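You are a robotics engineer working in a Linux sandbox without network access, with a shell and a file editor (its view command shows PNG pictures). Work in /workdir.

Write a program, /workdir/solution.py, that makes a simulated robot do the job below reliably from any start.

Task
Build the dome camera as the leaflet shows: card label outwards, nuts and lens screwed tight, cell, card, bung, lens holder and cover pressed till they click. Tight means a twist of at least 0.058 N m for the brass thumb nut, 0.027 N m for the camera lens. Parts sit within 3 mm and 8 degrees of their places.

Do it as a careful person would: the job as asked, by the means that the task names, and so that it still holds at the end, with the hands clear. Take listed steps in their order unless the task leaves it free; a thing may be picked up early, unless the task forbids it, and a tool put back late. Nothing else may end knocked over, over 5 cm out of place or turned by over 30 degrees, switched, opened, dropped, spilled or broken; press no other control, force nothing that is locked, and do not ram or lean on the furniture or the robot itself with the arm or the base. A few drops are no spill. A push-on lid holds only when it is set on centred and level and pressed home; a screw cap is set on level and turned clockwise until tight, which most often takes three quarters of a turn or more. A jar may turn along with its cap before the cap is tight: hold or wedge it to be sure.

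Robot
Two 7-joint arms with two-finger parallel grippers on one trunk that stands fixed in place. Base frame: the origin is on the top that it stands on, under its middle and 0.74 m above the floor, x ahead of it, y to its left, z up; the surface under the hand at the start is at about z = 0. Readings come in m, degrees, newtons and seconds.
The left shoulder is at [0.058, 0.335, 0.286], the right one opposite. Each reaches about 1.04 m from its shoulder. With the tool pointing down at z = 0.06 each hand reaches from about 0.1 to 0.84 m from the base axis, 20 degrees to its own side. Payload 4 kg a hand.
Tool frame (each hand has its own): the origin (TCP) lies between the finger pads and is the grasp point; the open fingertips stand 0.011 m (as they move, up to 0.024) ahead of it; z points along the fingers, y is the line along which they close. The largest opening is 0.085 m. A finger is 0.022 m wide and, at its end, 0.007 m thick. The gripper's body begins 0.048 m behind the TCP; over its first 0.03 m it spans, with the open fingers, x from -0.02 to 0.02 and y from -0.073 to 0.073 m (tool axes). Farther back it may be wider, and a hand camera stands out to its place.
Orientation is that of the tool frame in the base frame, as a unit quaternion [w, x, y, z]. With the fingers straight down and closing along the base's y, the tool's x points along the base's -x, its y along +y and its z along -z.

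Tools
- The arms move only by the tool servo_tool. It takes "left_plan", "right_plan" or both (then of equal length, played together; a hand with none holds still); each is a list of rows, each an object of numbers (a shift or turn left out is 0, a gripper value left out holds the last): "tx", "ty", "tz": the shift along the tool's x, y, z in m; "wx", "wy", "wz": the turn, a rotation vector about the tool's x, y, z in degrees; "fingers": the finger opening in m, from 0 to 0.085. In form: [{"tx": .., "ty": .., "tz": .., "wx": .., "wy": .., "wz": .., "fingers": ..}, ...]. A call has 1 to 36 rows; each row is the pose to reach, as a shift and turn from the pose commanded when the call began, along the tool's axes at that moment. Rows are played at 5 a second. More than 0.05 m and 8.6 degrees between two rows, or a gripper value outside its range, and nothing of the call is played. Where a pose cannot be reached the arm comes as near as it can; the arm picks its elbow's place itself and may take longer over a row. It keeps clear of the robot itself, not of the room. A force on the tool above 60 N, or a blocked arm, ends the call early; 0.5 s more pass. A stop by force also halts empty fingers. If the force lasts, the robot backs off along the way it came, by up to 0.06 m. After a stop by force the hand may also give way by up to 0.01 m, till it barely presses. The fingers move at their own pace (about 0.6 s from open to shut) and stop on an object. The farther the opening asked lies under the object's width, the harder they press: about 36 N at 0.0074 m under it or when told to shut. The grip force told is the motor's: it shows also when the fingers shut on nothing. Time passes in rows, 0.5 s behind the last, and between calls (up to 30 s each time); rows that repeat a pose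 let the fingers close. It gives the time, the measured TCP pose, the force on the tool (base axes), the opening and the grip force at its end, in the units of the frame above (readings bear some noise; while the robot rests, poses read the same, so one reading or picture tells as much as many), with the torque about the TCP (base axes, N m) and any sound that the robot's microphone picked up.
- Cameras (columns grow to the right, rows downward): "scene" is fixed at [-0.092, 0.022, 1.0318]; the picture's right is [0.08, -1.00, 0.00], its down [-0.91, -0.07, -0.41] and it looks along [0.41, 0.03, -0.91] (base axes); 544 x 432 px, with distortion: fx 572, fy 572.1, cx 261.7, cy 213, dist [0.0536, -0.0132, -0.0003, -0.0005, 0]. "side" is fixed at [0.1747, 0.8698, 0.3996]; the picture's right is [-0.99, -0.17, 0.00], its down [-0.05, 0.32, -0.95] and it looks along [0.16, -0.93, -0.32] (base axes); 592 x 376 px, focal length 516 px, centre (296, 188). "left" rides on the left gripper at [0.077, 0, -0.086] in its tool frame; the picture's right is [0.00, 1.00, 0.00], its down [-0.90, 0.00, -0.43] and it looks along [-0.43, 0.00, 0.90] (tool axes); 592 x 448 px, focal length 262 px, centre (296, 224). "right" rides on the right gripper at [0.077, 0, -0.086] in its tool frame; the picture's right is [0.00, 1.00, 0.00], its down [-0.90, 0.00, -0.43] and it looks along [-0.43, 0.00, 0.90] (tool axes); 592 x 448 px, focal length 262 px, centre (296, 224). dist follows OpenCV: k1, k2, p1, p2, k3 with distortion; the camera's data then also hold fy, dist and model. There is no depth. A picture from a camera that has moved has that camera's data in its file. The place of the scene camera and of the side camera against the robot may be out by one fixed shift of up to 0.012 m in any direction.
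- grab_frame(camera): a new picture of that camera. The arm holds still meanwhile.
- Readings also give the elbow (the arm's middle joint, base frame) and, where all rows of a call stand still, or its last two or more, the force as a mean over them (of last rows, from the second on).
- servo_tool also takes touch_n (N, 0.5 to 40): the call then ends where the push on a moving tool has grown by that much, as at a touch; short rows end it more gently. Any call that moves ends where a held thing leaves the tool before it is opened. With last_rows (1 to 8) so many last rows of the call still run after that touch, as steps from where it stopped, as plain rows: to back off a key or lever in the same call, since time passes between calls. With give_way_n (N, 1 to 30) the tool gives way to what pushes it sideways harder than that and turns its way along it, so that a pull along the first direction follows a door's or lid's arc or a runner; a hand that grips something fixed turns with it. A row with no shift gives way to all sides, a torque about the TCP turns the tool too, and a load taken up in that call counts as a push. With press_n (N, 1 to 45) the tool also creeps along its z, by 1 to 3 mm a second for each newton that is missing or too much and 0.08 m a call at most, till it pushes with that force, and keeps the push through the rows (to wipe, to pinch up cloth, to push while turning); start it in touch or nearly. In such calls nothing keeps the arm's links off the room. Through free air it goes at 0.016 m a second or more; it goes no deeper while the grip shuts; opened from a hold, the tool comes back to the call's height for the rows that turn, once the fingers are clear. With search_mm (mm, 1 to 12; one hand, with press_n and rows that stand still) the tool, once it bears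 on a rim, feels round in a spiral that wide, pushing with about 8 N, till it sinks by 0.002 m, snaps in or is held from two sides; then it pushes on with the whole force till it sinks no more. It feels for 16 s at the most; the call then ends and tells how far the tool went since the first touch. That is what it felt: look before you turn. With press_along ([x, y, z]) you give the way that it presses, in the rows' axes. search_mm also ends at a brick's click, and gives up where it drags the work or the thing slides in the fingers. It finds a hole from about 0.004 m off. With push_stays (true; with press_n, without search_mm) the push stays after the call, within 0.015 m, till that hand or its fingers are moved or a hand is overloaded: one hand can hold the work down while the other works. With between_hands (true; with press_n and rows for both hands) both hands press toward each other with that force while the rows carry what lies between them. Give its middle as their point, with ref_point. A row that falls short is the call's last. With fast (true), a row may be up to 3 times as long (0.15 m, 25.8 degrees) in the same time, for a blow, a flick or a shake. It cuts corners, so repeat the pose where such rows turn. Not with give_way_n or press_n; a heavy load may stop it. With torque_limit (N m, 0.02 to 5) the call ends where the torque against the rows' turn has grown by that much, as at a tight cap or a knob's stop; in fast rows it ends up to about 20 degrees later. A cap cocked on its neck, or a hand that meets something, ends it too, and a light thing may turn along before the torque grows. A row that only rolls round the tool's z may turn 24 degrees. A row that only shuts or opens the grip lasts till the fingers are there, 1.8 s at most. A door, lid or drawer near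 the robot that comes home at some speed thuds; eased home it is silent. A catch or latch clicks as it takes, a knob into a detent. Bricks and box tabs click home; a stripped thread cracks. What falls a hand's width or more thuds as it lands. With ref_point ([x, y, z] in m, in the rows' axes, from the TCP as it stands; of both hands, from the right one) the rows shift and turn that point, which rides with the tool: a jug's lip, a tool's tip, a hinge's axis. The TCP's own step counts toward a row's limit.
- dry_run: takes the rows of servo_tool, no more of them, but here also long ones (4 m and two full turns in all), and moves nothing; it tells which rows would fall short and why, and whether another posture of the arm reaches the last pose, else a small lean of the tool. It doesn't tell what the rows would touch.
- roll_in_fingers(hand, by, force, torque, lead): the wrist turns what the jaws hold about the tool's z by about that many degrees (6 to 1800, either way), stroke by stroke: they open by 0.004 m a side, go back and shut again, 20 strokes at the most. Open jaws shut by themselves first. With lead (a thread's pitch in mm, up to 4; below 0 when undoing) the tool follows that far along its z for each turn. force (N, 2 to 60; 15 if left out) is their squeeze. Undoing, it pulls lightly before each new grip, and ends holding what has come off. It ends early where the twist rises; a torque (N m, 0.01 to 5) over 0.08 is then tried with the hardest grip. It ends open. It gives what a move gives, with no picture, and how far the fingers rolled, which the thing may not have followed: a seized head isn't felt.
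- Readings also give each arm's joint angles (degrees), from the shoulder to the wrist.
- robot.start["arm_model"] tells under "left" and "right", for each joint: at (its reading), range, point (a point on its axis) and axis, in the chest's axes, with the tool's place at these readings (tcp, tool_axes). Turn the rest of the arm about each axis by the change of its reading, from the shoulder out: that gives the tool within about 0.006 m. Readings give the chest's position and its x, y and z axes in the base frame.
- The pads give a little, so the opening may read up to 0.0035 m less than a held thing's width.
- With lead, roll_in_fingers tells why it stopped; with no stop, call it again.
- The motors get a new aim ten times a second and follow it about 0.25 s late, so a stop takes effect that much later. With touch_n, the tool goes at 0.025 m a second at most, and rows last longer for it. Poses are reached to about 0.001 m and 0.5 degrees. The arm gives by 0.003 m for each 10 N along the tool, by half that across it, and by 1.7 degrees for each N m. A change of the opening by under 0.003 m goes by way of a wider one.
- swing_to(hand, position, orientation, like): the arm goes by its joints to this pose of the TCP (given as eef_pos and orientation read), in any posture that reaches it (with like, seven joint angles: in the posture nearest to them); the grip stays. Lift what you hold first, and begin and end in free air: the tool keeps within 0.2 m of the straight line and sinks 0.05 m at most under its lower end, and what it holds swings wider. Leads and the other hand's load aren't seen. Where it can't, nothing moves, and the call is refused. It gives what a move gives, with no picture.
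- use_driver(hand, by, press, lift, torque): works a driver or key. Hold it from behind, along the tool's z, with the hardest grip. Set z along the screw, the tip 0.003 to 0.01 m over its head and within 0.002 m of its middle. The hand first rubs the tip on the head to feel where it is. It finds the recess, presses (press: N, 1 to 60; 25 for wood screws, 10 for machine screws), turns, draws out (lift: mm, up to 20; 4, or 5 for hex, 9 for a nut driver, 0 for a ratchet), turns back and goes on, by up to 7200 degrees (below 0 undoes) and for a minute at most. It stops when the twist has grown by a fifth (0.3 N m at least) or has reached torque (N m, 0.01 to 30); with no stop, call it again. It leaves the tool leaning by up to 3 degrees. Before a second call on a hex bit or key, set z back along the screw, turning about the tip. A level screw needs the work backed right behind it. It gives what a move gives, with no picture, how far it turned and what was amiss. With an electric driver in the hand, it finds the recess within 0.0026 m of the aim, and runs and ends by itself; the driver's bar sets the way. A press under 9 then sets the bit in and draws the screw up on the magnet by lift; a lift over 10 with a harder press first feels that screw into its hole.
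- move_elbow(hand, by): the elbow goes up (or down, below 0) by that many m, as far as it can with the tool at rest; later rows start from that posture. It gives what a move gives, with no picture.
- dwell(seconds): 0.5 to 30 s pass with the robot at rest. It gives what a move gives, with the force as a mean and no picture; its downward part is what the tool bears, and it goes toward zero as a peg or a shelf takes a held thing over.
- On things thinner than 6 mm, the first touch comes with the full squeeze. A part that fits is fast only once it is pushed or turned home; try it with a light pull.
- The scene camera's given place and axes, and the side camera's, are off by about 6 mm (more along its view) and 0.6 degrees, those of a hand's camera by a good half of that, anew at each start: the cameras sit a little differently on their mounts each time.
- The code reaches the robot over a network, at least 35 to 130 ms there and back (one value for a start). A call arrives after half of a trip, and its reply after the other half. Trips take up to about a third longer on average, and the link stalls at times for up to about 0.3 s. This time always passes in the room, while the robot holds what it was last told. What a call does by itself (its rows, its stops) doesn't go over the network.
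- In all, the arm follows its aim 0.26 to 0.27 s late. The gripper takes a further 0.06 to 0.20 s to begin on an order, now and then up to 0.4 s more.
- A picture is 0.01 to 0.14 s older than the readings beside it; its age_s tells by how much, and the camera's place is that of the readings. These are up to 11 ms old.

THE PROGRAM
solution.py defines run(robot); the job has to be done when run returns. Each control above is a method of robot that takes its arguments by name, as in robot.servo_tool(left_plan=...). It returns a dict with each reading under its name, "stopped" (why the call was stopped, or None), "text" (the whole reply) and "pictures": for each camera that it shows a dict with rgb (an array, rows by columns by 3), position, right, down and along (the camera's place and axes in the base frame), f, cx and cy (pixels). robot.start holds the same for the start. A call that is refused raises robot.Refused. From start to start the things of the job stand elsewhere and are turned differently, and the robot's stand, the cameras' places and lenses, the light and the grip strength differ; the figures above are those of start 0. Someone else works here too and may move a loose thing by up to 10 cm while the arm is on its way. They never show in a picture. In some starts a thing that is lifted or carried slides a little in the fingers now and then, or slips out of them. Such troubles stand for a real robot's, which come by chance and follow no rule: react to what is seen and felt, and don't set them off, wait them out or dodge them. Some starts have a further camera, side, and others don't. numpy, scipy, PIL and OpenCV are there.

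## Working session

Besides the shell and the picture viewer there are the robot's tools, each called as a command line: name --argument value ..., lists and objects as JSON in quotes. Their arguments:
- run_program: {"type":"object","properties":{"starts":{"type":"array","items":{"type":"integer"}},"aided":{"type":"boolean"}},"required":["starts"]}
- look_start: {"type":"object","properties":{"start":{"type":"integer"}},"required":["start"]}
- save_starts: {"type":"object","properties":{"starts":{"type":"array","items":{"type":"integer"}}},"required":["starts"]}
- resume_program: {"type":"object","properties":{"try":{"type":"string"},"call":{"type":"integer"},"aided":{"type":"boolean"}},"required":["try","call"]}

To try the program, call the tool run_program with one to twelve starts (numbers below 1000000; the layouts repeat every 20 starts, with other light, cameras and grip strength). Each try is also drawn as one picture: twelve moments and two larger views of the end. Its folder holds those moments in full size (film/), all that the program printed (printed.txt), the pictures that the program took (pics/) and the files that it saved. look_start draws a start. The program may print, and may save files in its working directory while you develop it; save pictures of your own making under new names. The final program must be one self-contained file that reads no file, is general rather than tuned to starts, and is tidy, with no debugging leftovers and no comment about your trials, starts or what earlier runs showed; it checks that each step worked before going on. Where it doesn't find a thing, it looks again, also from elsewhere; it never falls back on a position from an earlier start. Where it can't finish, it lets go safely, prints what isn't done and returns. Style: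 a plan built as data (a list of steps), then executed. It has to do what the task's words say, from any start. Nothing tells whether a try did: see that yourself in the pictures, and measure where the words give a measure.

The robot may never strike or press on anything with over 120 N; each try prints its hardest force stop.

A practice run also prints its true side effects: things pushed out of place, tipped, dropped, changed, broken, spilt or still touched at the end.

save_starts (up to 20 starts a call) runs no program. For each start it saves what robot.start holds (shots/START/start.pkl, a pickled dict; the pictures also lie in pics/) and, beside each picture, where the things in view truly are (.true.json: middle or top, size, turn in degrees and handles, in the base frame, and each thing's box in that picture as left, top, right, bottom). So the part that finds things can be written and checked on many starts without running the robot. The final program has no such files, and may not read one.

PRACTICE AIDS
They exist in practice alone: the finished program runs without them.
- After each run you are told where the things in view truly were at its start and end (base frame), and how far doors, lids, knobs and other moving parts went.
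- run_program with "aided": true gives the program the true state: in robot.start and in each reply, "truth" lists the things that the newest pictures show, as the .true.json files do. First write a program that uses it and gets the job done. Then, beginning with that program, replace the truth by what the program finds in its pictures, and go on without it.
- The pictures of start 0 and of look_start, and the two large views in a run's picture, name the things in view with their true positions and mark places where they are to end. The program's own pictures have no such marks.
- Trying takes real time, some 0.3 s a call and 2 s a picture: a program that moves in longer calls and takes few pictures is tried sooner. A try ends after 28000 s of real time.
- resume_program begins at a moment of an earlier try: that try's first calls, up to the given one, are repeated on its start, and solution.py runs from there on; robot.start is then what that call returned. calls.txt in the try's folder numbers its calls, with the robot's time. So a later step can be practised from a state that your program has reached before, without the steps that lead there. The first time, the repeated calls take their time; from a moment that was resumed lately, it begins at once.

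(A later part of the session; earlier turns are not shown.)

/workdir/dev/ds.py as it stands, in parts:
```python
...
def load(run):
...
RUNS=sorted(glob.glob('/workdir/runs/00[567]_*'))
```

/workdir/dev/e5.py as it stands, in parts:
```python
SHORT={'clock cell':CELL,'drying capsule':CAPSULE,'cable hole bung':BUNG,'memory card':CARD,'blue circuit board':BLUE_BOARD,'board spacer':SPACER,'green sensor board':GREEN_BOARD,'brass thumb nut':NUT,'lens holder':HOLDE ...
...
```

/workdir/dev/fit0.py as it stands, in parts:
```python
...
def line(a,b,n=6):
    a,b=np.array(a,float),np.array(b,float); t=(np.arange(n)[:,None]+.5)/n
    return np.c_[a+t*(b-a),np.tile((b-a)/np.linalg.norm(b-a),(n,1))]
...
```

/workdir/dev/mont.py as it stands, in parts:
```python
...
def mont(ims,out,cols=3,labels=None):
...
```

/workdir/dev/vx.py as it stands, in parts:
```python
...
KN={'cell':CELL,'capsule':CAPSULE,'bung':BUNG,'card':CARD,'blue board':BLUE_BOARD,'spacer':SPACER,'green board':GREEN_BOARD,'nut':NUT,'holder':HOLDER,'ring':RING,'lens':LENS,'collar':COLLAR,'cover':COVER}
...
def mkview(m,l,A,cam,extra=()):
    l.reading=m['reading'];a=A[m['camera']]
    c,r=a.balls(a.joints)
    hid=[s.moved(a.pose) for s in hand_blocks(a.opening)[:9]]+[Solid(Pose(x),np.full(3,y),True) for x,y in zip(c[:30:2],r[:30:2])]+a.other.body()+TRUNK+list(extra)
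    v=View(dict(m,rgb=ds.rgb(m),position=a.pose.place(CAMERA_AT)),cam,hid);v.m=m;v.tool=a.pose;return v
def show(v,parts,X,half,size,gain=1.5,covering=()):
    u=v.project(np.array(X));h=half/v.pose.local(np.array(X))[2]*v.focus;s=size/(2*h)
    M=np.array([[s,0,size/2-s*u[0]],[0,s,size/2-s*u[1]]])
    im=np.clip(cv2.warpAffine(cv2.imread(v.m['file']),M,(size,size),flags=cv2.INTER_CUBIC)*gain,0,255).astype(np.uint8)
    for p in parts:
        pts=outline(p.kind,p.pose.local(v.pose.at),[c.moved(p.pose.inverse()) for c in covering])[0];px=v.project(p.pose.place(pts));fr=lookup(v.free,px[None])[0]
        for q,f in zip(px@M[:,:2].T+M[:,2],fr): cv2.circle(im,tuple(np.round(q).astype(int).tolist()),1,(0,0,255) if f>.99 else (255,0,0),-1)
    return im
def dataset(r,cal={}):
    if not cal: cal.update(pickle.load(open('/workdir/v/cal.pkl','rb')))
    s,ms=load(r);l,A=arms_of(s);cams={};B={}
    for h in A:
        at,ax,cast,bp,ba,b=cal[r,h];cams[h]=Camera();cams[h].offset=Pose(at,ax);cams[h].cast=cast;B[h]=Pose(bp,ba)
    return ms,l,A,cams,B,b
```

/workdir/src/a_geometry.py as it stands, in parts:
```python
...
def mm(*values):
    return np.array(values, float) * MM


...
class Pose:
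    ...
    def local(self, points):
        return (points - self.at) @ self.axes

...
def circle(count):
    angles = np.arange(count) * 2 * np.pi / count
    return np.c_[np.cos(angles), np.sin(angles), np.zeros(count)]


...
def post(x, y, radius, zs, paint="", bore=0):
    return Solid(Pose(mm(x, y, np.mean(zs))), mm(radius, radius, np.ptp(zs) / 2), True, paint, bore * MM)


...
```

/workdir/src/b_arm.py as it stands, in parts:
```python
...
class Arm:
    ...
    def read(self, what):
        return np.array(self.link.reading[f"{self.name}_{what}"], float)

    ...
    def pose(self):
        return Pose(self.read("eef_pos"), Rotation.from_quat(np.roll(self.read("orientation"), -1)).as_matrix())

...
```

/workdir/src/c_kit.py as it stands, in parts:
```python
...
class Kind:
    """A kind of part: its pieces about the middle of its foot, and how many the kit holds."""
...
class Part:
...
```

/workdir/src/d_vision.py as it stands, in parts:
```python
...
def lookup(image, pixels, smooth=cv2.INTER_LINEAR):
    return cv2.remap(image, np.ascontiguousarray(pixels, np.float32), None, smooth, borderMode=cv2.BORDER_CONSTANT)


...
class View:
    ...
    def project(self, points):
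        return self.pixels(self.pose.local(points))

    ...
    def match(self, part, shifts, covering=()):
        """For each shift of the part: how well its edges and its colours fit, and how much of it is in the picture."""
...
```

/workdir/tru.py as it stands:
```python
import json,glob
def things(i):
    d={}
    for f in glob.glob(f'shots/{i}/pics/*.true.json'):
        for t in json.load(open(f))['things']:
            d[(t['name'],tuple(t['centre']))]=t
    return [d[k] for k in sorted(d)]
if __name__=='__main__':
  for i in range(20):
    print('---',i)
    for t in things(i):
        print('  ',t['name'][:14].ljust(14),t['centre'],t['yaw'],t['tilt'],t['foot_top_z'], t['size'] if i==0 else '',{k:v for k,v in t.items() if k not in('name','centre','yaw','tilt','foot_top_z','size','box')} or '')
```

```bash
cd /workdir && for s in 42 62; do ./lg 010_start$s '===== green' 400 210 'PIC|dwell|held|seen|again|servo . [12] p|^# (press|eased|rolled|truth)' | awk '/TRUTH/{n++} n>=1' | head -24; echo; done
```

```text
# TRUTH [-1. -0. 37.] -90.0 0 [0.034, 0.039]
# ===== nut
331 t476 servo l 9 p [153.3 69.8 99. ] yaw 89.9 tilt 0.3 F [0.3, 0.5, 0.2] Tz -0.04 op 25.3 g 0 
336 t480 servo l 1 {'touch_n': 5} p [154.6 70. 28. ] yaw 90.0 tilt 0.1 F [-0.1, -0.2, -0.1] Tz -0.01 op 25.3 g 0 
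341 t486 servo l 1 {'touch_n': 15} p [154.5 69.2 59.2] yaw 89.9 tilt 0.2 F [-0.1, 0.4, 0.4] Tz 0.03 op 13.5 g 38 
# seat yaw ((0.70), 60, (0.00))
342 t489 servo l 10 p [300.4 -41.4 90. ] yaw 60.0 tilt 0.2 F [0.8, 0.5, -0.1] Tz 0.01 op 13.5 g 38 
# true in hand [-0.3904 0.3263 23.603 ] 0 believed [-0.4679 0. 23.2007]
349 t494 servo l 1 {'touch_n': 3} p [299.4 -40.9 70.4] yaw 60.1 tilt 0.2 F [0.0, 1.2, 1.2] Tz 0.05 op 13.5 g 38 S1: touch  S1: touch
# first touch foot [-20.5 -19.6 42.6]
351 t496 servo l 5 {'press_n': 3} p [299.4 -40.5 67.6] yaw 60.1 tilt 0.4 F [0.2, 1.0, 3.2] Tz 0.01 op 13.5 g 38 
354 t529 roll_ l 0 {'by': 360, 'force': 15, 'torque': 0.075, 'lead': 2.0} p [298.7 -40. 67. ] yaw 59.9 tilt 0.2 F [0.5, -0.3, 0.0] Tz -0.03 op 21.4 g 0 {'fingers rolled': 360.0, 'strokes': 4} fingers rolled: 36
# [(133.0, [0.039, 0.049])]
357 t562 roll_ l 0 {'by': 360, 'force': 15, 'torque': 0.075, 'lead': 2.0} p [298.7 -39.7 66.2] yaw 59.7 tilt 0.6 F [0.2, 0.6, 0.1] Tz 0.03 op 21.4 g 0 {'fingers rolled': 360.0, 'strokes': 4} fingers rolled: 360
# [(132.0, [0.038, 0.048])]
360 t595 roll_ l 0 {'by': 360, 'force': 15, 'torque': 0.075, 'lead': 2.0} p [299.7 -40.2 65.7] yaw 59.6 tilt 0.7 F [0.4, 1.0, 0.0] Tz 0.03 op 21.6 g 0 {'fingers rolled': 360.0, 'strokes': 4} fingers rolled: 360
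# [(132.0, [0.037, 0.047])]
363 t628 roll_ l 0 {'by': 360, 'force': 15, 'torque': 0.075, 'lead': 2.0} p [299.5 -38.7 65.4] yaw 59.3 tilt 1.0 F [-0.1, -1.0, 0.7] Tz 0.01 op 21.6 g 0 {'fingers rolled': 360.0, 'strokes': 4} fingers rolled: 3
# [(131.0, [0.037, 0.047])]
366 t660 roll_ l 0 {'by': 360, 'force': 15, 'torque': 0.075, 'lead': 2.0} p [299.4 -38.9 64.7] yaw 59.5 tilt 0.9 F [0.7, -0.4, 0.1] Tz -0.02 op 21.6 g 0 {'fingers rolled': 360.0, 'strokes': 4} fingers rolled: 3
# [(132.0, [0.036, 0.046])]
369 t692 roll_ l 0 {'by': 360, 'force': 15, 'torque': 0.075, 'lead': 2.0} p [299.6 -38.7 64.2] yaw 59.2 tilt 1.6 F [-0.9, 0.3, 0.2] Tz -0.02 op 21.6 g 0 {'fingers rolled': 360.0, 'strokes': 4} fingers rolled: 3
# [(131.0, [0.035, 0.045])]
372 t706 roll_ l 0 {'by': 360, 'force': 15, 'torque': 0.075, 'lead': 2.0} p [299.5 -38.8 64.2] yaw 42.3 tilt 1.3 F [0.1, 0.2, 0.2] Tz -0.02 op 21.6 g 0 the twist at the wrist rose to the torque asked for {'fing

# TRUTH [-2. 1. 36.] -90.0 0 [0.034, 0.039]
# ===== nut
349 t524 servo l 9 p [153.8 69.4 98.6] yaw 89.8 tilt 0.4 F [0.5, -0.8, 0.2] Tz 0.0 op 25.3 g 0 
353 t527 servo l 1 {'touch_n': 5} p [154.6 69.4 28.1] yaw 90.0 tilt 0.3 F [0.6, -0.2, -0.1] Tz 0.01 op 25.3 g 0 
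359 t533 servo l 1 {'touch_n': 15} p [153.7 70.3 58.7] yaw 90.0 tilt 0.3 F [0.0, -0.6, -0.3] Tz 0.03 op 13.9 g 38 
# seat yaw ((0.70), 60, (0.00))
360 t536 servo l 10 p [299.4 -39.1 89.1] yaw 59.7 tilt 0.2 F [-0.7, 0.1, 0.2] Tz 0.0 op 13.9 g 38 
# true in hand [-0.0596 -0.4065 23.3992] 0 believed [ 0.1663 0. 23.1996]
365 t540 servo l 1 {'touch_n': 3} p [299.8 -40.1 71.1] yaw 59.7 tilt 0.2 F [0.1, 0.3, 0.4] Tz 0.02 op 13.9 g 38 S1: touch  S1: touch
# first touch foot [-20.5 -20.3 42.9]
367 t543 servo l 5 {'press_n': 3} p [299.8 -40.2 71. ] yaw 59.7 tilt 0.4 F [0.1, 1.5, 2.5] Tz 0.0 op 13.9 g 38 
370 t576 roll_ l 0 {'by': 360, 'force': 20, 'torque': 0.075, 'lead': 1.0} p [299.9 -39.9 66.3] yaw 59.5 tilt 0.3 F [-0.4, 0.3, -0.5] Tz -0.02 op 21.7 g 0 {'fingers rolled': 360.0, 'strokes': 4} fingers rolled: 
# [(133.0, [0.039, 0.049])]
373 t608 roll_ l 0 {'by': 360, 'force': 20, 'torque': 0.075, 'lead': 1.0} p [300.2 -39.8 65.9] yaw 59.7 tilt 0.6 F [0.7, -0.3, -0.1] Tz -0.03 op 21.7 g 0 {'fingers rolled': 360.0, 'strokes': 4} fingers rolled: 
# [(133.0, [0.038, 0.048])]
376 t641 roll_ l 0 {'by': 360, 'force': 20, 'torque': 0.075, 'lead': 1.0} p [300.2 -39.5 64.6] yaw 60.1 tilt 0.9 F [0.2, 0.2, -0.2] Tz 0.01 op 21.7 g 0 {'fingers rolled': 360.0, 'strokes': 4} fingers rolled: 36
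# [(133.0, [0.037, 0.047])]
379 t674 roll_ l 0 {'by': 360, 'force': 20, 'torque': 0.075, 'lead': 1.0} p [300.3 -38.7 63.8] yaw 60.1 tilt 1.3 F [-1.1, -0.1, 0.5] Tz 0.03 op 21.7 g 0 {'fingers rolled': 360.0, 'strokes': 4} fingers rolled: 3
# [(132.0, [0.037, 0.047])]
382 t717 roll_ l 0 {'by': 360, 'force': 20, 'torque': 0.075, 'lead': 1.0} p [298.9 -37.4 63.5] yaw -86.1 tilt 0.9 F [-0.3, -0.4, 0.6] Tz -0.02 op 20.7 g 0 {'fingers rolled': 360.0, 'strokes': 6} fingers rolled:
# [(106.0, [0.036, 0.046])]
385 t774 roll_ l 0 {'by': 360, 'force': 20, 'torque': 0.075, 'lead': 1.0} p [299.1 -38.1 63.8] yaw 85.2 tilt 1.0 F [0.4, 0.4, 0.6] Tz 0.01 op 21.4 g 0 {'fingers rolled': 360.0, 'strokes': 7} fingers rolled: 360
# [(95.0, [0.035, 0.045])]
388 t792 roll_ l 0 {'by': 360, 'force': 20, 'torque': 0.075, 'lead': 1.0} p [299.6 -38.1 63.6] yaw -23.8 tilt 0.8 F [0.1, 0.0, 0.4] Tz -0.03 op 21.4 g 0 the twist at the wrist rose to the torque asked for {'fin
```

```bash
cd /workdir && ./lg 010_start42 '^372 ' 400 250 'PIC|dwell|held|seen|again|servo . [1] p|^# (press|eased|rolled|truth)' | head -24; echo; ./lg 010_start62 '^388 ' 400 250 'PIC|dwell|held|seen|again|servo . [1] p|^# (press|eased|rolled|truth)' | head -18
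```

```text
372 t706 roll_ l 0 {'by': 360, 'force': 15, 'torque': 0.075, 'lead': 2.0} p [299.5 -38.8 64.2] yaw 42.3 tilt 1.3 F [0.1, 0.2, 0.2] Tz -0.02 op 21.6 g 0 the twist at the wrist rose to the torque asked for {'fingers rolled': 2.0, 'strokes': 2} fingers 
# [(114.0, [0.035, 0.045])]
375 t708 servo l 2 p [299.4 -38.6 64.2] yaw 42.3 tilt 1.3 F [0.9, 0.9, -0.2] Tz 0.01 op 16.1 g 0 
376 t709 servo l 2 p [300.9 -38.6 123.6] yaw 42.4 tilt 1.2 F [0.0, -0.1, -1.2] Tz 0.0 op 16.1 g 0 
# TRUTH [-21. -19. 40.] 114.0 0 [0.035, 0.045]
# ===== nut
379 t715 servo l 17 p [334. 375.2 520.3] yaw 131.5 tilt 0.3 F [-1.1, -0.1, 0.2] Tz -0.03 op 16.1 g 0 
380 t720 servo r 22 p [ 463.2 -128.9 105.5] yaw -90.2 tilt 0.5 F [0.7, -0.3, -1.1] Tz 0.0 op 26.1 g 0 
383 t722 servo r 2 p [ 462.8 -128.1 48.1] yaw -90.2 tilt 0.5 F [0.0, 1.0, 0.3] Tz -0.03 op 26.1 g 0 
386 t725 servo r 1 {'touch_n': 5} p [ 463.6 -126.2 37.1] yaw -90.1 tilt 0.0 F [-0.6, 0.5, 0.0] Tz 0.01 op 26.1 g 0 
390 t728 servo r 2 p [ 463.4 -126.2 37. ] yaw -90.1 tilt 0.2 F [0.5, 0.2, 0.4] Tz 0.01 op 13.9 g 37 
391 t730 servo r 1 {'touch_n': 15} p [ 463.2 -126.3 67.5] yaw -90.1 tilt 0.2 F [-0.1, -0.3, -0.4] Tz 0.01 op 13.9 g 37 
# seat yaw ((0.70), -60, (0.00))
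392 t733 servo r 10 p [300. 1.4 92.1] yaw -60.3 tilt 0.1 F [-0.3, 0.2, 0.9] Tz 0.0 op 13.9 g 37 
# true in hand [ 0.0912 -0.1113 24.1998] 0 believed [ 0.0166 0. 23.7006]
399 t738 servo r 1 {'touch_n': 3} p [299.8 -0.1 71.7] yaw -59.9 tilt 0.1 F [-0.2, -0.2, 1.0] Tz -0.01 op 13.9 g 38 S1: touch  S1: touch
# first touch foot [-20.1 20.1 43. ]
401 t741 servo r 5 {'press_n': 3} p [299.9 0.2 71.7] yaw -59.9 tilt 0.1 F [0.1, -0.3, 2.9] Tz 0.0 op 13.9 g 38 
404 t759 roll_ r 0 {'by': 360, 'force': 15, 'torque': 0.075, 'lead': 2.0} p [299.2 -0.5 81.8] yaw -36.6 tilt 0.5 F [0.0, 0.0, 0.0] Tz 0.0 op 0.0 g 30 the grip shut on nothing {'heard': 'thud, thud', 'fingers rolled': 31.0, 'strokes': 1} heard: thud, 
# []
407 t761 servo r 2 p [299.2 -0.4 81.9] yaw -36.6 tilt 0.5 F [-0.1, -0.1, 0.7] Tz -0.02 op 16.5 g 0 
408 t762 servo r 2 p [299.4 -1.2 142.2] yaw -36.6 tilt 0.5 F [-1.0, 0.5, 0.0] Tz -0.01 op 16.5 g 0 
# ===== nut
411 t767 servo r 16 p [ 326.1 -414.6 519.2] yaw -118.2 tilt 0.3 F [0.3, -1.5, 0.2] Tz 0.0 op 16.5 g 0 

388 t792 roll_ l 0 {'by': 360, 'force': 20, 'torque': 0.075, 'lead': 1.0} p [299.6 -38.1 63.6] yaw -23.8 tilt 0.8 F [0.1, 0.0, 0.4] Tz -0.03 op 21.4 g 0 the twist at the wrist rose to the torque asked for {'fingers rolled': 96.0, 'strokes': 3} finger
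# [(-19.0, [0.035, 0.045])]
391 t794 servo l 2 p [299.6 -38.1 63.6] yaw -23.8 tilt 0.8 F [-0.4, 1.5, -0.1] Tz -0.03 op 16.2 g 0 
392 t795 servo l 2 p [298. -36.8 124. ] yaw -23.8 tilt 0.8 F [-0.3, -0.3, -0.9] Tz -0.01 op 16.2 g 0 
# TRUTH [-21. -18. 40.] -19.0 0 [0.035, 0.045]
# ===== nut
395 t802 servo l 17 p [337.2 373.3 522.3] yaw 78.6 tilt 0.1 F [0.5, 0.1, 0.4] Tz -0.03 op 16.2 g 0 
396 t807 servo r 22 p [ 463.1 -129.1 105.4] yaw -90.2 tilt 0.1 F [0.3, -0.1, -0.4] Tz 0.0 op 26.0 g 0 
399 t809 servo r 2 p [ 462.4 -126.8 47.5] yaw -90.2 tilt 0.1 F [-0.3, 0.6, 0.0] Tz 0.0 op 26.0 g 0 
403 t813 servo r 1 {'touch_n': 5} p [ 463.3 -125.7 37.6] yaw -90.2 tilt 0.2 F [-0.8, -0.2, 0.4] Tz 0.02 op 26.0 g 0 
407 t816 servo r 2 p [ 463.3 -125.7 37.7] yaw -90.2 tilt 0.2 F [-0.4, -0.3, -0.4] Tz -0.01 op 14.0 g 38 
408 t818 servo r 1 {'touch_n': 15} p [ 463.8 -126.5 67.3] yaw -90.2 tilt 0.2 F [-0.6, -0.1, -0.2] Tz 0.02 op 14.0 g 38 
# seat yaw ((0.70), -60, (0.00))
409 t821 servo r 10 p [300.8 0.4 93.1] yaw -60.1 tilt 0.1 F [-0.2, 0.0, -0.6] Tz -0.04 op 14.0 g 38 
# true in hand [-0.6892 0.2482 24.6015] 0 believed [-0.2425 0. 24.3997]
416 t827 servo r 1 {'touch_n': 3} p [300.1 0.5 72.7] yaw -60.3 tilt 0.1 F [-0.8, -0.1, 0.7] Tz 0.03 op 14.0 g 38 S1: touch  S1: touch
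# first touch foot [-19.6 20.3 43.4]
418 t829 servo r 5 {'press_n': 3} p [299.9 0.7 72.7] yaw -60.3 tilt 0.1 F [-0.4, -0.9, 3.0] Tz -0.01 op 14.0 g 37 
```

```bash
cd /workdir && cat > dev/tab.py <<'E'
import re,sys,glob
for r in sorted(glob.glob(sys.argv[1])):
    print(r);cur=None;out=[]
    for l in open(r+'/log.txt'):
        if l.startswith('# ====='):
            if cur: print('  ',cur.ljust(11),' '.join(out)[:230])
            cur=l[8:].strip();out=[];continue
        m=re.match(r'# (first touch|searched|pressed|eased) foot \[ *(\S+) +(\S+) +(\S+) *\]',l)
        if m: out.append(m[1][:2]+'%s'%m[4])
        m=re.search(r"since the first touch': \[(\S+), (\S+), (\S+)\]",l)
        if m: out.append('went(%.1f,%.1f)'%(float(m[1])*1e3,float(m[2])*1e3))
        m=re.search(r"'heard': '([^']*)'",l)
        if m: p=re.search(r"'press_n': (\d+)",l);out.append(m[1].upper()+'@'+(p[1] if p else '-')+('s' if 'search_mm' in l else 't' if 'touch_n' in l else ''))
        if 'roll_' in l: out.append('R'+re.search(r"rolled': (\d+)",l)[1]+('!' if 'twist at' in l else '')) if "rolled'" in l else 0
        m=re.match(r'# TRUTH \[(.*)\] (\S+) (\d+) \[(\S+),',l)
        if m: out.append('T(%s|%s|%s)'%(','.join(m[1].replace('.','').split()[:2]),m[3],m[4][-2:]))
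        if re.match('# (SLIP|LOST|NO GRASP)',l): out.append(l[2:].strip()[:60])
    print('  ',cur,' '.join(out)[:230])
E
python dev/tab.py 'runs/010_start[246][05]'
```

```text
runs/010_start20
   cell        fi23.1 went(0.3,0.2) SNAP@6s se14.9 ea10.1 T(7,-46|1|14)
   capsule     fi23.2 went(-1.2,-1.2) se14.3 ea14.3 T(5,45|0|14)
   bung        fi21.5 went(-1.2,1.4) se18.8 SNAP@10 ea16.6 T(44,-21|5|16)
   card        fi26.8 went(0.0,0.0) SNAP@6s se15.7 ea8.3 T(-46,-0|0|16)
   blue board  fi19.9 ea19.9 T(-1,-1|0|02)
   spacer      fi42.1 went(-0.4,0.5) se20.8 ea20.7 T(-20,-20|0|22)
   spacer      fi41.6 went(-1.3,-2.2) se20.1 ea20.2 T(-21,18|0|22)
   spacer      fi30.2 went(-1.9,-1.1) se20.2 ea20.1 T(19,-0|0|22)
   green board fi42.6 went(0.0,-0.7) se33.2 ea33.2 T(-1,-1|0|34)
   nut         fi42.4 went(-0.2,-1.6) se39.2 R360 R360 R360 R360 R360 R360 R2! T(-21,-21|0|35)
   nut 
runs/010_start25
   cell        fi19.8 went(-0.2,-0.2) SNAP@6s se14.9 ea10.3 T(6,-45|1|14)
   capsule     SLIP fi22.6 went(-2.8,-0.9) se14.1 ea14.1 T(4,45|0|14)
   bung        fi23.4 went(-0.4,0.3) se19.9 SNAP@14 ea16.4 T(45,-21|1|16)
   card        fi21.8 went(0.0,0.1) SNAP@6s se16. ea14.7 T(-46,1|1|16)
   blue board  fi42.9 went(0.1,1.3) se20.1 ea20.1 T(-1,-0|0|02)
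   spacer      fi43. went(-2.4,1.0) se21.3 ea21.3 T(-22,-19|0|22)
   spacer      fi42. went(-0.6,0.3) se20.7 ea20.7 T(-21,21|0|22)
   spacer      NO GRASP
   green board fi42.4 went(-1.4,0.4) se33.3 ea33.4 T(-1,-0|8|28)
   nut         fi42.5 went(-0.9,-1.7) se39.2 R360 R360 R360 R360 R360 R360 R53! T(-22,-20|0|35)
   nut         fi42.8 went(-1.0,1.0) se39.2 R360 R360 R360 R360 R360 R360 R2! T(-21,21|0|35)
   nut         fi43. went(-2.6,-0.1) se39.4 R360 R360 R360 R360 R360 R360 R69! T(20,1|0|35)
   lens holder NO GRASP
   lamp ring   fi44.7 ea44.6 T(1,-0|10|39)
   lens        fi45. went(0.6,-2.0) se43.7 R360 R360 R360 R360 R360 R360 R360 R360 T(0,-3|7|42)
   collar      fi64.1 went(-0.2,-0.7) se51. ea51. T(0,-1|0|51)
   cover SNAP@-t fi14.3 ea8.2
runs/010_start40
   cell        fi20.4 went(0.0,0.3) SNAP@6s se15.5 ea10. T(7,-45|1|14)
   capsule     fi14.2 ea14.2 T(6,45|0|14)
   bung        fi21.4 went(-1.2,0.6) se19. SNAP@14 ea16.1 T(45,-22|0|16)
   card        fi26.2 went(0.0,-0.1) SNAP@6s se15.6 ea7.8 T(-46,-1|1|16)
   blue board  fi21. ea20. T(-1,-0|0|02)
   spacer      fi43.1 went(-0.4,2.3) se21.3 ea21.2 T(-20,-20|0|22)
   spacer      fi20.7 ea20.6 T(-20,20|0|22)
   spacer      fi20.8 ea20.7 T(20,-0|0|22)
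   green board fi42.4 went(-0.4,-0.1) se33.4 ea33.5 T(0,-1|0|34)
   nut         fi39.2 pr39.2 R360 R360 R360 R360 R360 R301! T(-21,-20|0|35)
   nut 
runs/010_start45
   cell        fi20.4 went(0.2,-0.1) SNAP@6s se15.3 ea10.8 T(7,-45|1|14)
   capsule     fi22.8 went(0.8,-2.2) se13.9 ea14. T(8,44|0|14)
   bung        fi23.3 went(2.8,-0.8) se19.3 SNAP@14 ea16.3 T(47,-22|1|16)
   card        fi27.2 went(0.2,-0.1) SNAP@6s se15.6 ea8.1 T(-46,-1|1|16)
   blue board  fi20. ea20. T(-1,-1|0|02)
   spacer      fi25.4 went(0.1,0.8) se20.5 ea20.5 T(-20,-20|0|22)
   spacer      fi21.4 ea21.3 T(-20,19|0|22)
   spacer      NO GRASP
   green board fi42.3 went(0.7,0.7) se33. ea33.3 T(1,-0|8|28)
   nut         fi39.2 pr39.2 R360 R360 R360 R360 R360 R327! T(-20,-20|0|35)
   nut         fi39.2 pr39.1 R360 R360 R360 R360 R360 R360 R31! T(-19,21|0|35)
   nut         SLIP fi42.1 pr39. R360 R360 R360 R360 R360 R360 R71! T(22,-0|0|35)
   lens holder NO GRASP
   lamp ring   fi44.8 ea44.8 T(0,-1|0|45)
   lens        fi45.6 pr43.5 R360 R360 R360 R360 R360 R360 R360 R360 T(3,-0|3|41)
   collar      fi61.3 went(3.9,-1.3) se51.9 ea51.8 T(5,-0|2|51)
   cover SNAP@-t fi14.6 ea8.1
runs/010_start60
   cell        fi19.8 went(0.0,0.0) SNAP@6s se15.4 ea9.6 T(7,-46|1|14)
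   capsule     SLIP SLIP SLIP SLIP
   bung        fi20.9 went(0.1,0.2) SNAP@6s se16.9 ea11.7 T(45,-21|0|16)
   card        fi22.4 went(-0.1,-0.1) SNAP@6s se16.3 ea13.4 T(-47,-1|0|16)
   blue board  fi20. ea20. T(0,-0|0|02)
   spacer      fi41.4 went(-2.4,-0.7) se20.9 ea20.8 T(-22,-20|0|22)
   spacer      fi42.2 went(-2.1,1.1) se21.3 ea21.3 T(-22,21|0|22)
   spacer      fi41.3 went(-2.1,1.0) se20.3 ea20.3 T(19,1|0|22)
   green board fi43. went(-2.4,1.4) se33.4 ea33.5 T(-2,1|0|34)
   nut         fi43. pr43. R360 R360 R360 R360 R360 R360 R182! T(-22,-20|0|35)
   nut 
```

```bash
cd /workdir && for r in runs/010*; do grep -B2 -A6 -m1 -E '^# (SLIP|LOST)' $r/log.txt | grep -vE 'PIC|dwell' | sed -E 's/ j3 -?[0-9]+ j7 -?[0-9]+//; s/ +/ /g' | cut -c1-200; echo $r; done; grep -c 'left the tool' runs/010*/log.txt; grep -h 'true in hand' runs/010*/log.txt | sed -E 's/[][]/ /g' | awk '{printf "%.1f,%.1f,%s ", $5-$10,$7-$12,$8}'
```

```text
runs/010_start20
runs/010_start22
89 t145 servo r 2 p [155.1 -28.3 36. ] yaw -135.3 tilt 0.1 F [-0.2, -0.2, -0.4] Tz 0.01 op 0.1 g 34 
90 t147 servo r 1 {'touch_n': 15} p [155.2 -29.5 65.9] yaw -135.3 tilt 0.1 F [0.2, -0.2, 0.2] Tz 0.0 op 0.1 g 34 
# SLIP
91 t148 servo r 1 p [155. -29.7 106.8] yaw -135.3 tilt 0.1 F [0.1, 0.4, -0.6] Tz 0.03 op 24.8 g 0 
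92 t150 servo r 1 p [155.2 -28.8 107. ] yaw -135.3 tilt 0.1 F [-0.1, 0.0, 0.0] Tz -0.01 op 24.8 g 0 
# truth [0.164, 0.025, 0.012] 65.0 0
95 t156 servo r 16 p [ 338.3 -366.3 519.4] yaw 155.9 tilt 0.2 F [-1.3, -0.7, 0.0] Tz 0.02 op 24.8 g 0 
runs/010_start25
runs/010_start40
runs/010_start42
417 t983 servo l 2 p [427.8 10.9 36.5] yaw 149.9 tilt 0.1 F [-0.1, -0.8, 1.1] Tz 0.04 op 0.0 g 18 
418 t985 servo l 1 {'touch_n': 15} p [427.4 9.1 66.8] yaw 149.9 tilt 0.1 F [0.0, -0.3, -0.1] Tz -0.02 op 0.0 g 18 
# SLIP
419 t986 servo l 1 p [426.6 9.1 104.5] yaw 149.9 tilt 0.1 F [-0.5, -0.3, -0.1] Tz -0.01 op 25.7 g 0 
420 t987 servo l 1 p [426.4 10.5 104.8] yaw 149.9 tilt 0.1 F [-0.4, 1.0, -0.2] Tz 0.01 op 25.7 g 0 
# truth [0.382, -0.078, 0.013] 48.0 0
423 t993 servo l 18 p [322.2 426.5 517.7] yaw -141.6 tilt 0.6 F [-0.5, 0.2, -0.3] Tz -0.02 op 25.7 g 0 
runs/010_start45
112 t182 servo r 2 p [151.6 -25.3 37.2] yaw -60.1 tilt 0.1 F [0.0, 0.2, -1.0] Tz 0.02 op 13.0 g 32 
113 t184 servo r 1 {'touch_n': 15} p [151.7 -25.5 67.2] yaw -60.1 tilt 0.2 F [-0.2, -0.4, 0.1] Tz -0.03 op 0.0 g 26 
# SLIP
114 t185 servo r 1 p [151.2 -24.5 107.5] yaw -60.1 tilt 0.2 F [-0.5, -0.3, -0.2] Tz 0.0 op 24.9 g 0 
115 t186 servo r 1 p [151.1 -24.5 107.5] yaw -60.1 tilt 0.2 F [0.3, -0.4, 0.4] Tz 0.02 op 24.9 g 0 
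# truth [0.143, -0.036, 0.007] -41.0 90
# seen [149.3778 -28.6246 0. ] 0.0 moved [-2.6222 -3.6246 0. ] [0.0015]
runs/010_start60
runs/010_start62
runs/010_start20/log.txt:0
runs/010_start22/log.txt:0
runs/010_start25/log.txt:0
runs/010_start40/log.txt:0
runs/010_start42/log.txt:0
runs/010_start45/log.txt:0
runs/010_start60/log.txt:2
runs/010_start62/log.txt:0
-0.4,-0.6,0 -0.3,0.0,0 -1.1,0.0,2 0.8,-0.1,0 0.1,-0.2,1 -0.2,-1.1,0 0.2,-1.3,0 0.0,-0.7,0 -0.1,-0.7,3 -0.5,0.1,0 0.2,-0.3,0 -0.2,0.6,0 -0.5,-0.1,2 0.5,-0.4,0 0.4,-0.6,2 -0.4,-0.3,0 -0.6,-0.9,0 -0.5,-0.1,1 -0.3,-0.1,0 -0.9,-0.5,1 -0.8,-0.4,1 0.8,-1.4,2 -0.8,0.7,0 0.8,-0.5,0 0.5,-0.5,0 -0.0,-0.5,0 -1.2,0.1,1 0.2,-0.5,0 0.1,-0.8,1 2.5,-0.4,3 -0.7,-1.0,0 -0.5,-0.7,0 -0.0,-0.5,2 0.0,-0.5,0 -0.1,-1.0,0 0.6,0.2,0 0.1,-0.1,2 -0.5,0.8,0 0.5,-0.3,1 0.1,-2.2,2 -0.2,-0.3,0 -0.5,-0.0,0 -0.1,-1.1,1 0.1,0.4,0 0.1,0.5,0 -0.1,-0.0,0 -0.1,-2.0,2 0.4,0.3,0 0.3,0.3,0 0.2,-0.3,0 -0.9,-0.1,0 -0.5,-0.3,1 -0.7,0.2,0 0.4,-0.8,1 0.1,-0.8,0 0.5,-0.5,0 0.6,-0.7,2 -0.7,-0.8,0 -0.4,-0.1,0 -1.1,-0.7,1 0.2,-1.2,1 0.7,-0.3,0 -0.6,-0.3,0 -0.4,-0.9,0 -0.3,-0.6,1 0.9,0.6,0 0.1,-0.6,1 -0.5,-0.8,0 -0.4,-0.4,0 -0.4,-0.9,2 0.1,-0.2,2 0.1,-0.3,1 0.3,-0.0,1 -0.9,-1.3,0 -0.7,0.4,1 0.7,-0.5,0 -0.2,-0.0,2 -0.2,0.3,0 -0.5,-0.3,0 -0.2,-0.7,0 0.3,-0.4,1 -0.2,0.2,0 -0.4,0.2,0 -0.5,0.1,0 1.0,-1.3,2 -0.2,0.0,0 -0.7,-0.7,1 
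```

```bash
cd /workdir
cd dev && python - <<'E'
s=open('vx.py').read()
s=s.replace("        at,ax,cast,bp,ba,b=cal[r,h];","        at,ax,cast,bp,ba,b=cal[r,h] if (r,h) in cal else pickle.load(open(f'{r}/cal_{h}.pkl','rb'));")
open('vx.py','w').write(s)
E
cat > t6.py <<'E'
from vx import *
r='/workdir/runs/010_start60';ms,l,A,cams,B,b=dataset(r);ims=[]
K=Kind('c',[post(0,0,66,(0,25),'white'),post(0,0,27,(45,63),'slate')]);p=Part(K,Pose(b+mm(100,-295,8.3)))
for m in ms:
    if m['tag']=='cover':
        v=mkview(m,l,A,cams[m['camera']]);ims.append(show(v,[p],p.pose.at+Z*.04,.085,600,1.3))
mont(ims[:4],'/workdir/v/a.png',2);print(len(ims))
E
python t6.py
```

```text
5
```

View /workdir/v/a.png

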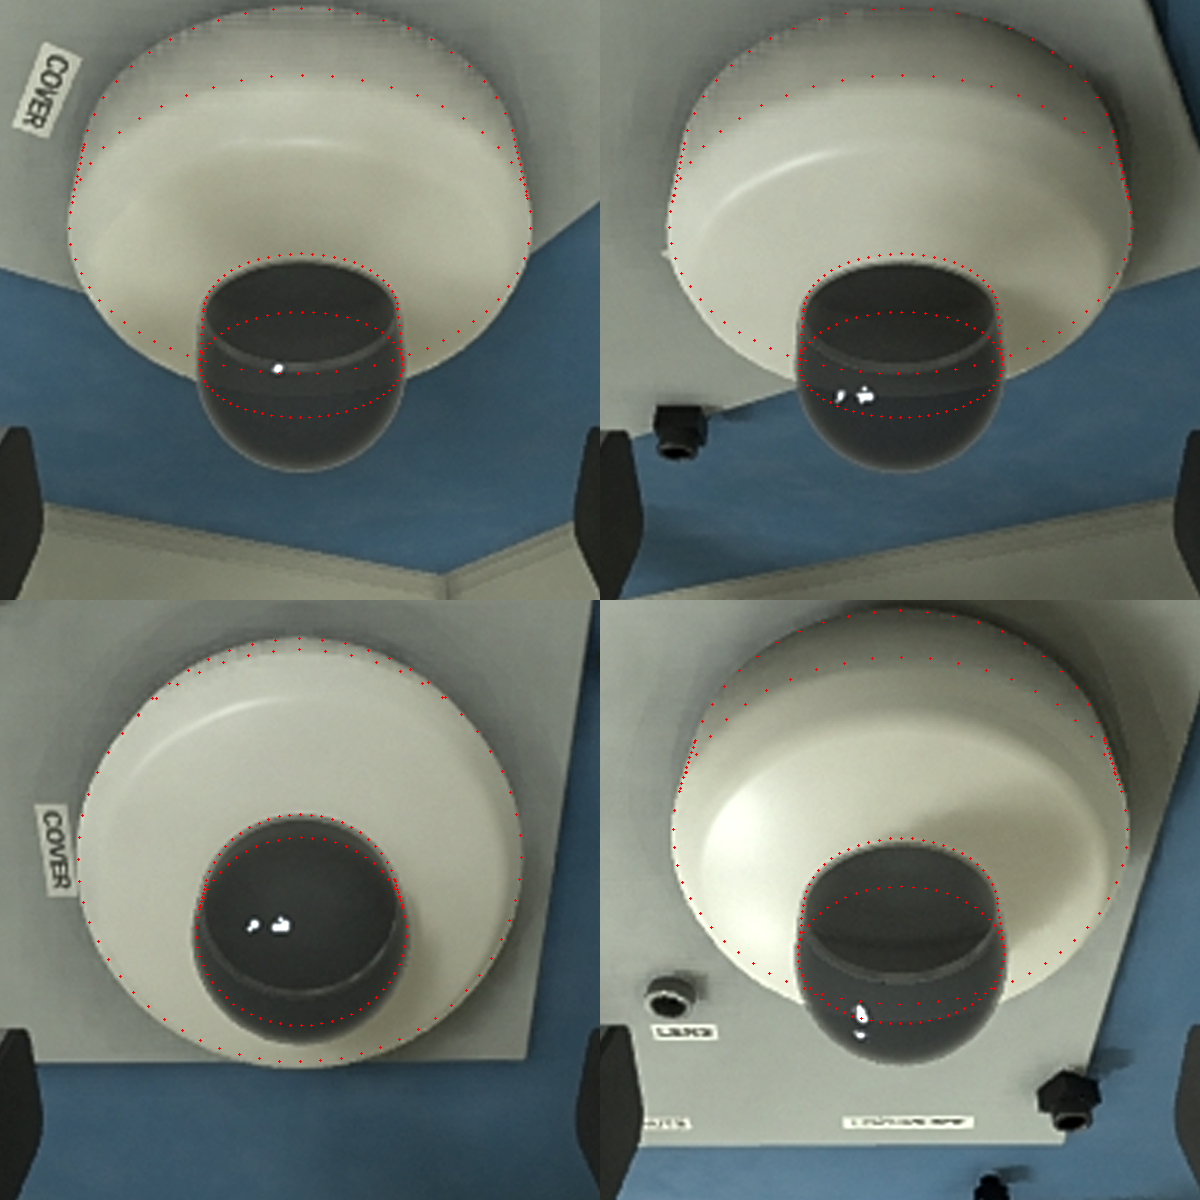

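```bash
cd /workdir && python - <<'E'
from tru import things
import numpy as np,cv2
im=np.full((620,1500,3),255,np.uint8)
def P(x,y,o): return (int(o+375-y*700),int(560-x*700-(0 if o==0 else 220)))
bs=set()
for i in range(20):
    T=things(i);ring=[t for t in T if t['name'].startswith('night')][0]['centre'];b=np.array([ring[0]-.01,ring[1]+.135]);bs.add(tuple(b.round(2)))
    for t in T:
        if any(k in t['name'] for k in('board','card','ring','leaflet','base')) and 'spacer' not in t['name']: continue
        c=t['centre'];col=(0,0,255) if t['tilt'] else (0,140,0) if t['foot_top_z'][0]>.005 else (200,0,0)
        cv2.circle(im,P(c[0],c[1],0),4 if 'cover' not in t['name'] else 40,col,1);cv2.circle(im,P(c[0]-b[0],c[1]-b[1],750),4 if 'cover' not in t['name'] else 40,col,1)
for y in(-.335,0,.335): cv2.circle(im,P(.058 if y else 0,y,0),36,(0,0,0),2)
for x in np.arange(0,.7,.1): cv2.line(im,P(x,.53,0),P(x,-.53,0),(220,220,220));cv2.putText(im,'%.1f'%x,P(x,.53,0),0,.4,(0,0,0))
for y in np.arange(-.5,.51,.1): cv2.line(im,P(0,y,0),P(.65,y,0),(220,220,220));cv2.line(im,P(-.3,y,750),P(.3,y,750),(220,220,220));cv2.putText(im,'%.1f'%y,P(-.04,y,0),0,.4,(0,0,0))
cv2.rectangle(im,P(-.115,.38,750),P(.185,-.38,750),(0,0,0));cv2.circle(im,P(0,0,750),43,(0,0,0));cv2.line(im,P(.197,-.225,750),P(.197,.235,750),(0,0,0),2)
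cv2.imwrite('v/a.png',im[60:]);print(sorted((float(a),float(b)) for a,b in bs))
E
```

```text
[(0.27, -0.12), (0.27, -0.02), (0.32, -0.17), (0.32, -0.07), (0.32, -0.02), (0.32, 0.03), (0.32, 0.13)]
```

View /workdir/v/a.png

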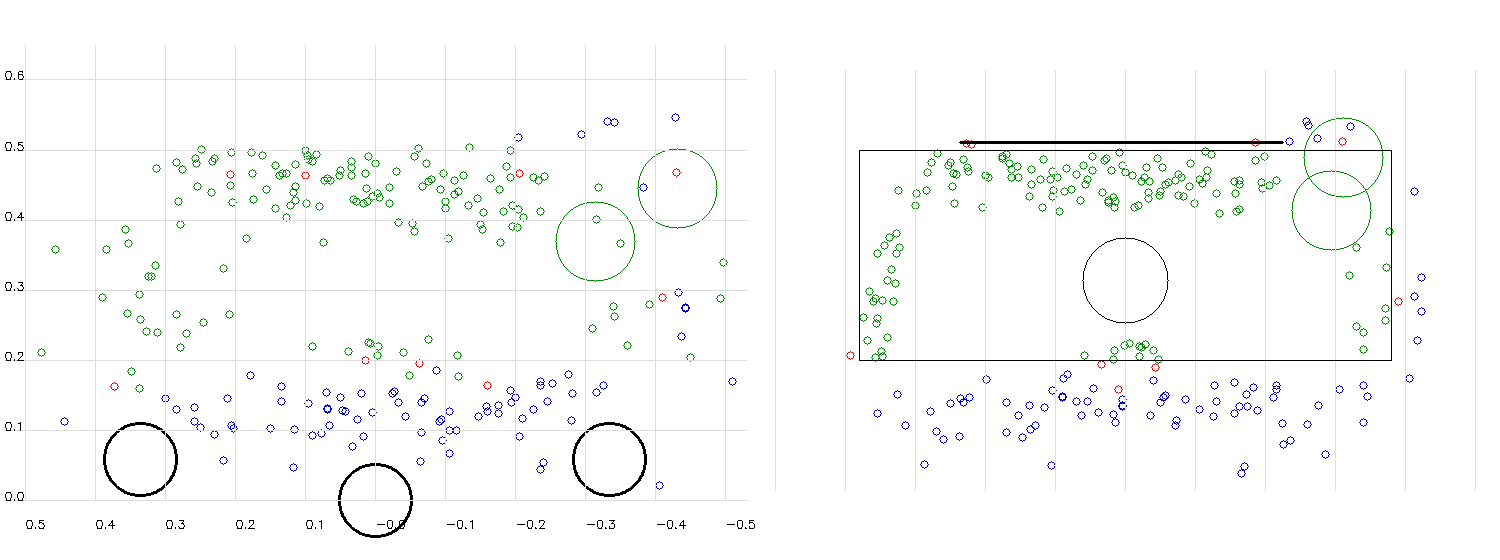

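```bash
cd /workdir/dev && cat > t6.py <<'E'
from vx import *
ims=[]
for r in RUNS:
    ms,l,A,cams,B,b=dataset(r)
    seen={}
    for m in ms:
        for t in m['truth'] or []:
            if t['tilt']>10 and t['name'] in SHORT and SHORT[t['name']] in KN:
                v=mkview(m,l,A,cams[m['camera']]);c=np.array(t['centre']);d=v.pose.local(c)[2];u=v.project(c)
                if lookup(v.free,u[None,None])[0,0]>.9: seen.setdefault((t['name'],tuple(np.round(c,2))),[]).append((d,show(v,[],c,.02,200,1.8),t))
    for k,L in seen.items():
        L.sort(key=lambda x:x[0]);ims+=[x[1] for x in (L*2)[:2]];t=L[0][2];print(r[-7:],t['name'],(np.array(t['centre'])-b).round(3),t['tilt'],t['yaw'],t['foot_top_z'],[round(x[0],2) for x in L[:2]])
mont(ims,'/workdir/v/a.png',6)
E
python t6.py
```

```text
_start6 board spacer [0.193 0.22  0.006] 90 -87.0 [-0.002, 0.013] [np.float64(0.16), np.float64(0.17)]
_start6 brass thumb nut [ 0.198 -0.311  0.007] 90 88.0 [-0.002, 0.015] [np.float64(0.18), np.float64(0.18)]
start10 brass thumb nut [ 0.196 -0.187  0.007] 90 88.0 [-0.002, 0.015] [np.float64(0.16), np.float64(0.17)]
start12 lens collar [-0.121  0.033  0.016] 30 -30.0 [-0.003, 0.034] [np.float64(0.13), np.float64(0.17)]
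start16 camera lens [-0.157  0.009  0.011] 180 -12.0 [0.0, 0.021] [np.float64(0.18), np.float64(0.18)]
start17 board spacer [0.195 0.227 0.006] 90 -87.0 [-0.002, 0.013] [np.float64(0.16), np.float64(0.17)]
start17 drying capsule [-0.108  0.392  0.006] 90 -2.0 [-0.003, 0.015] [np.float64(0.18), np.float64(0.18)]
start19 lens collar [-0.125 -0.044  0.014] 21 -90.0 [0.0, 0.028] [np.float64(0.14), np.float64(0.16)]
_start3 brass thumb nut [-0.086 -0.394  0.007] 90 -173.0 [-0.002, 0.015] [np.float64(0.19), np.float64(0.19)]
_start7 brass thumb nut [-0.031 -0.391  0.007] 90 -2.0 [-0.002, 0.015] [np.float64(0.08), np.float64(0.19)]
```

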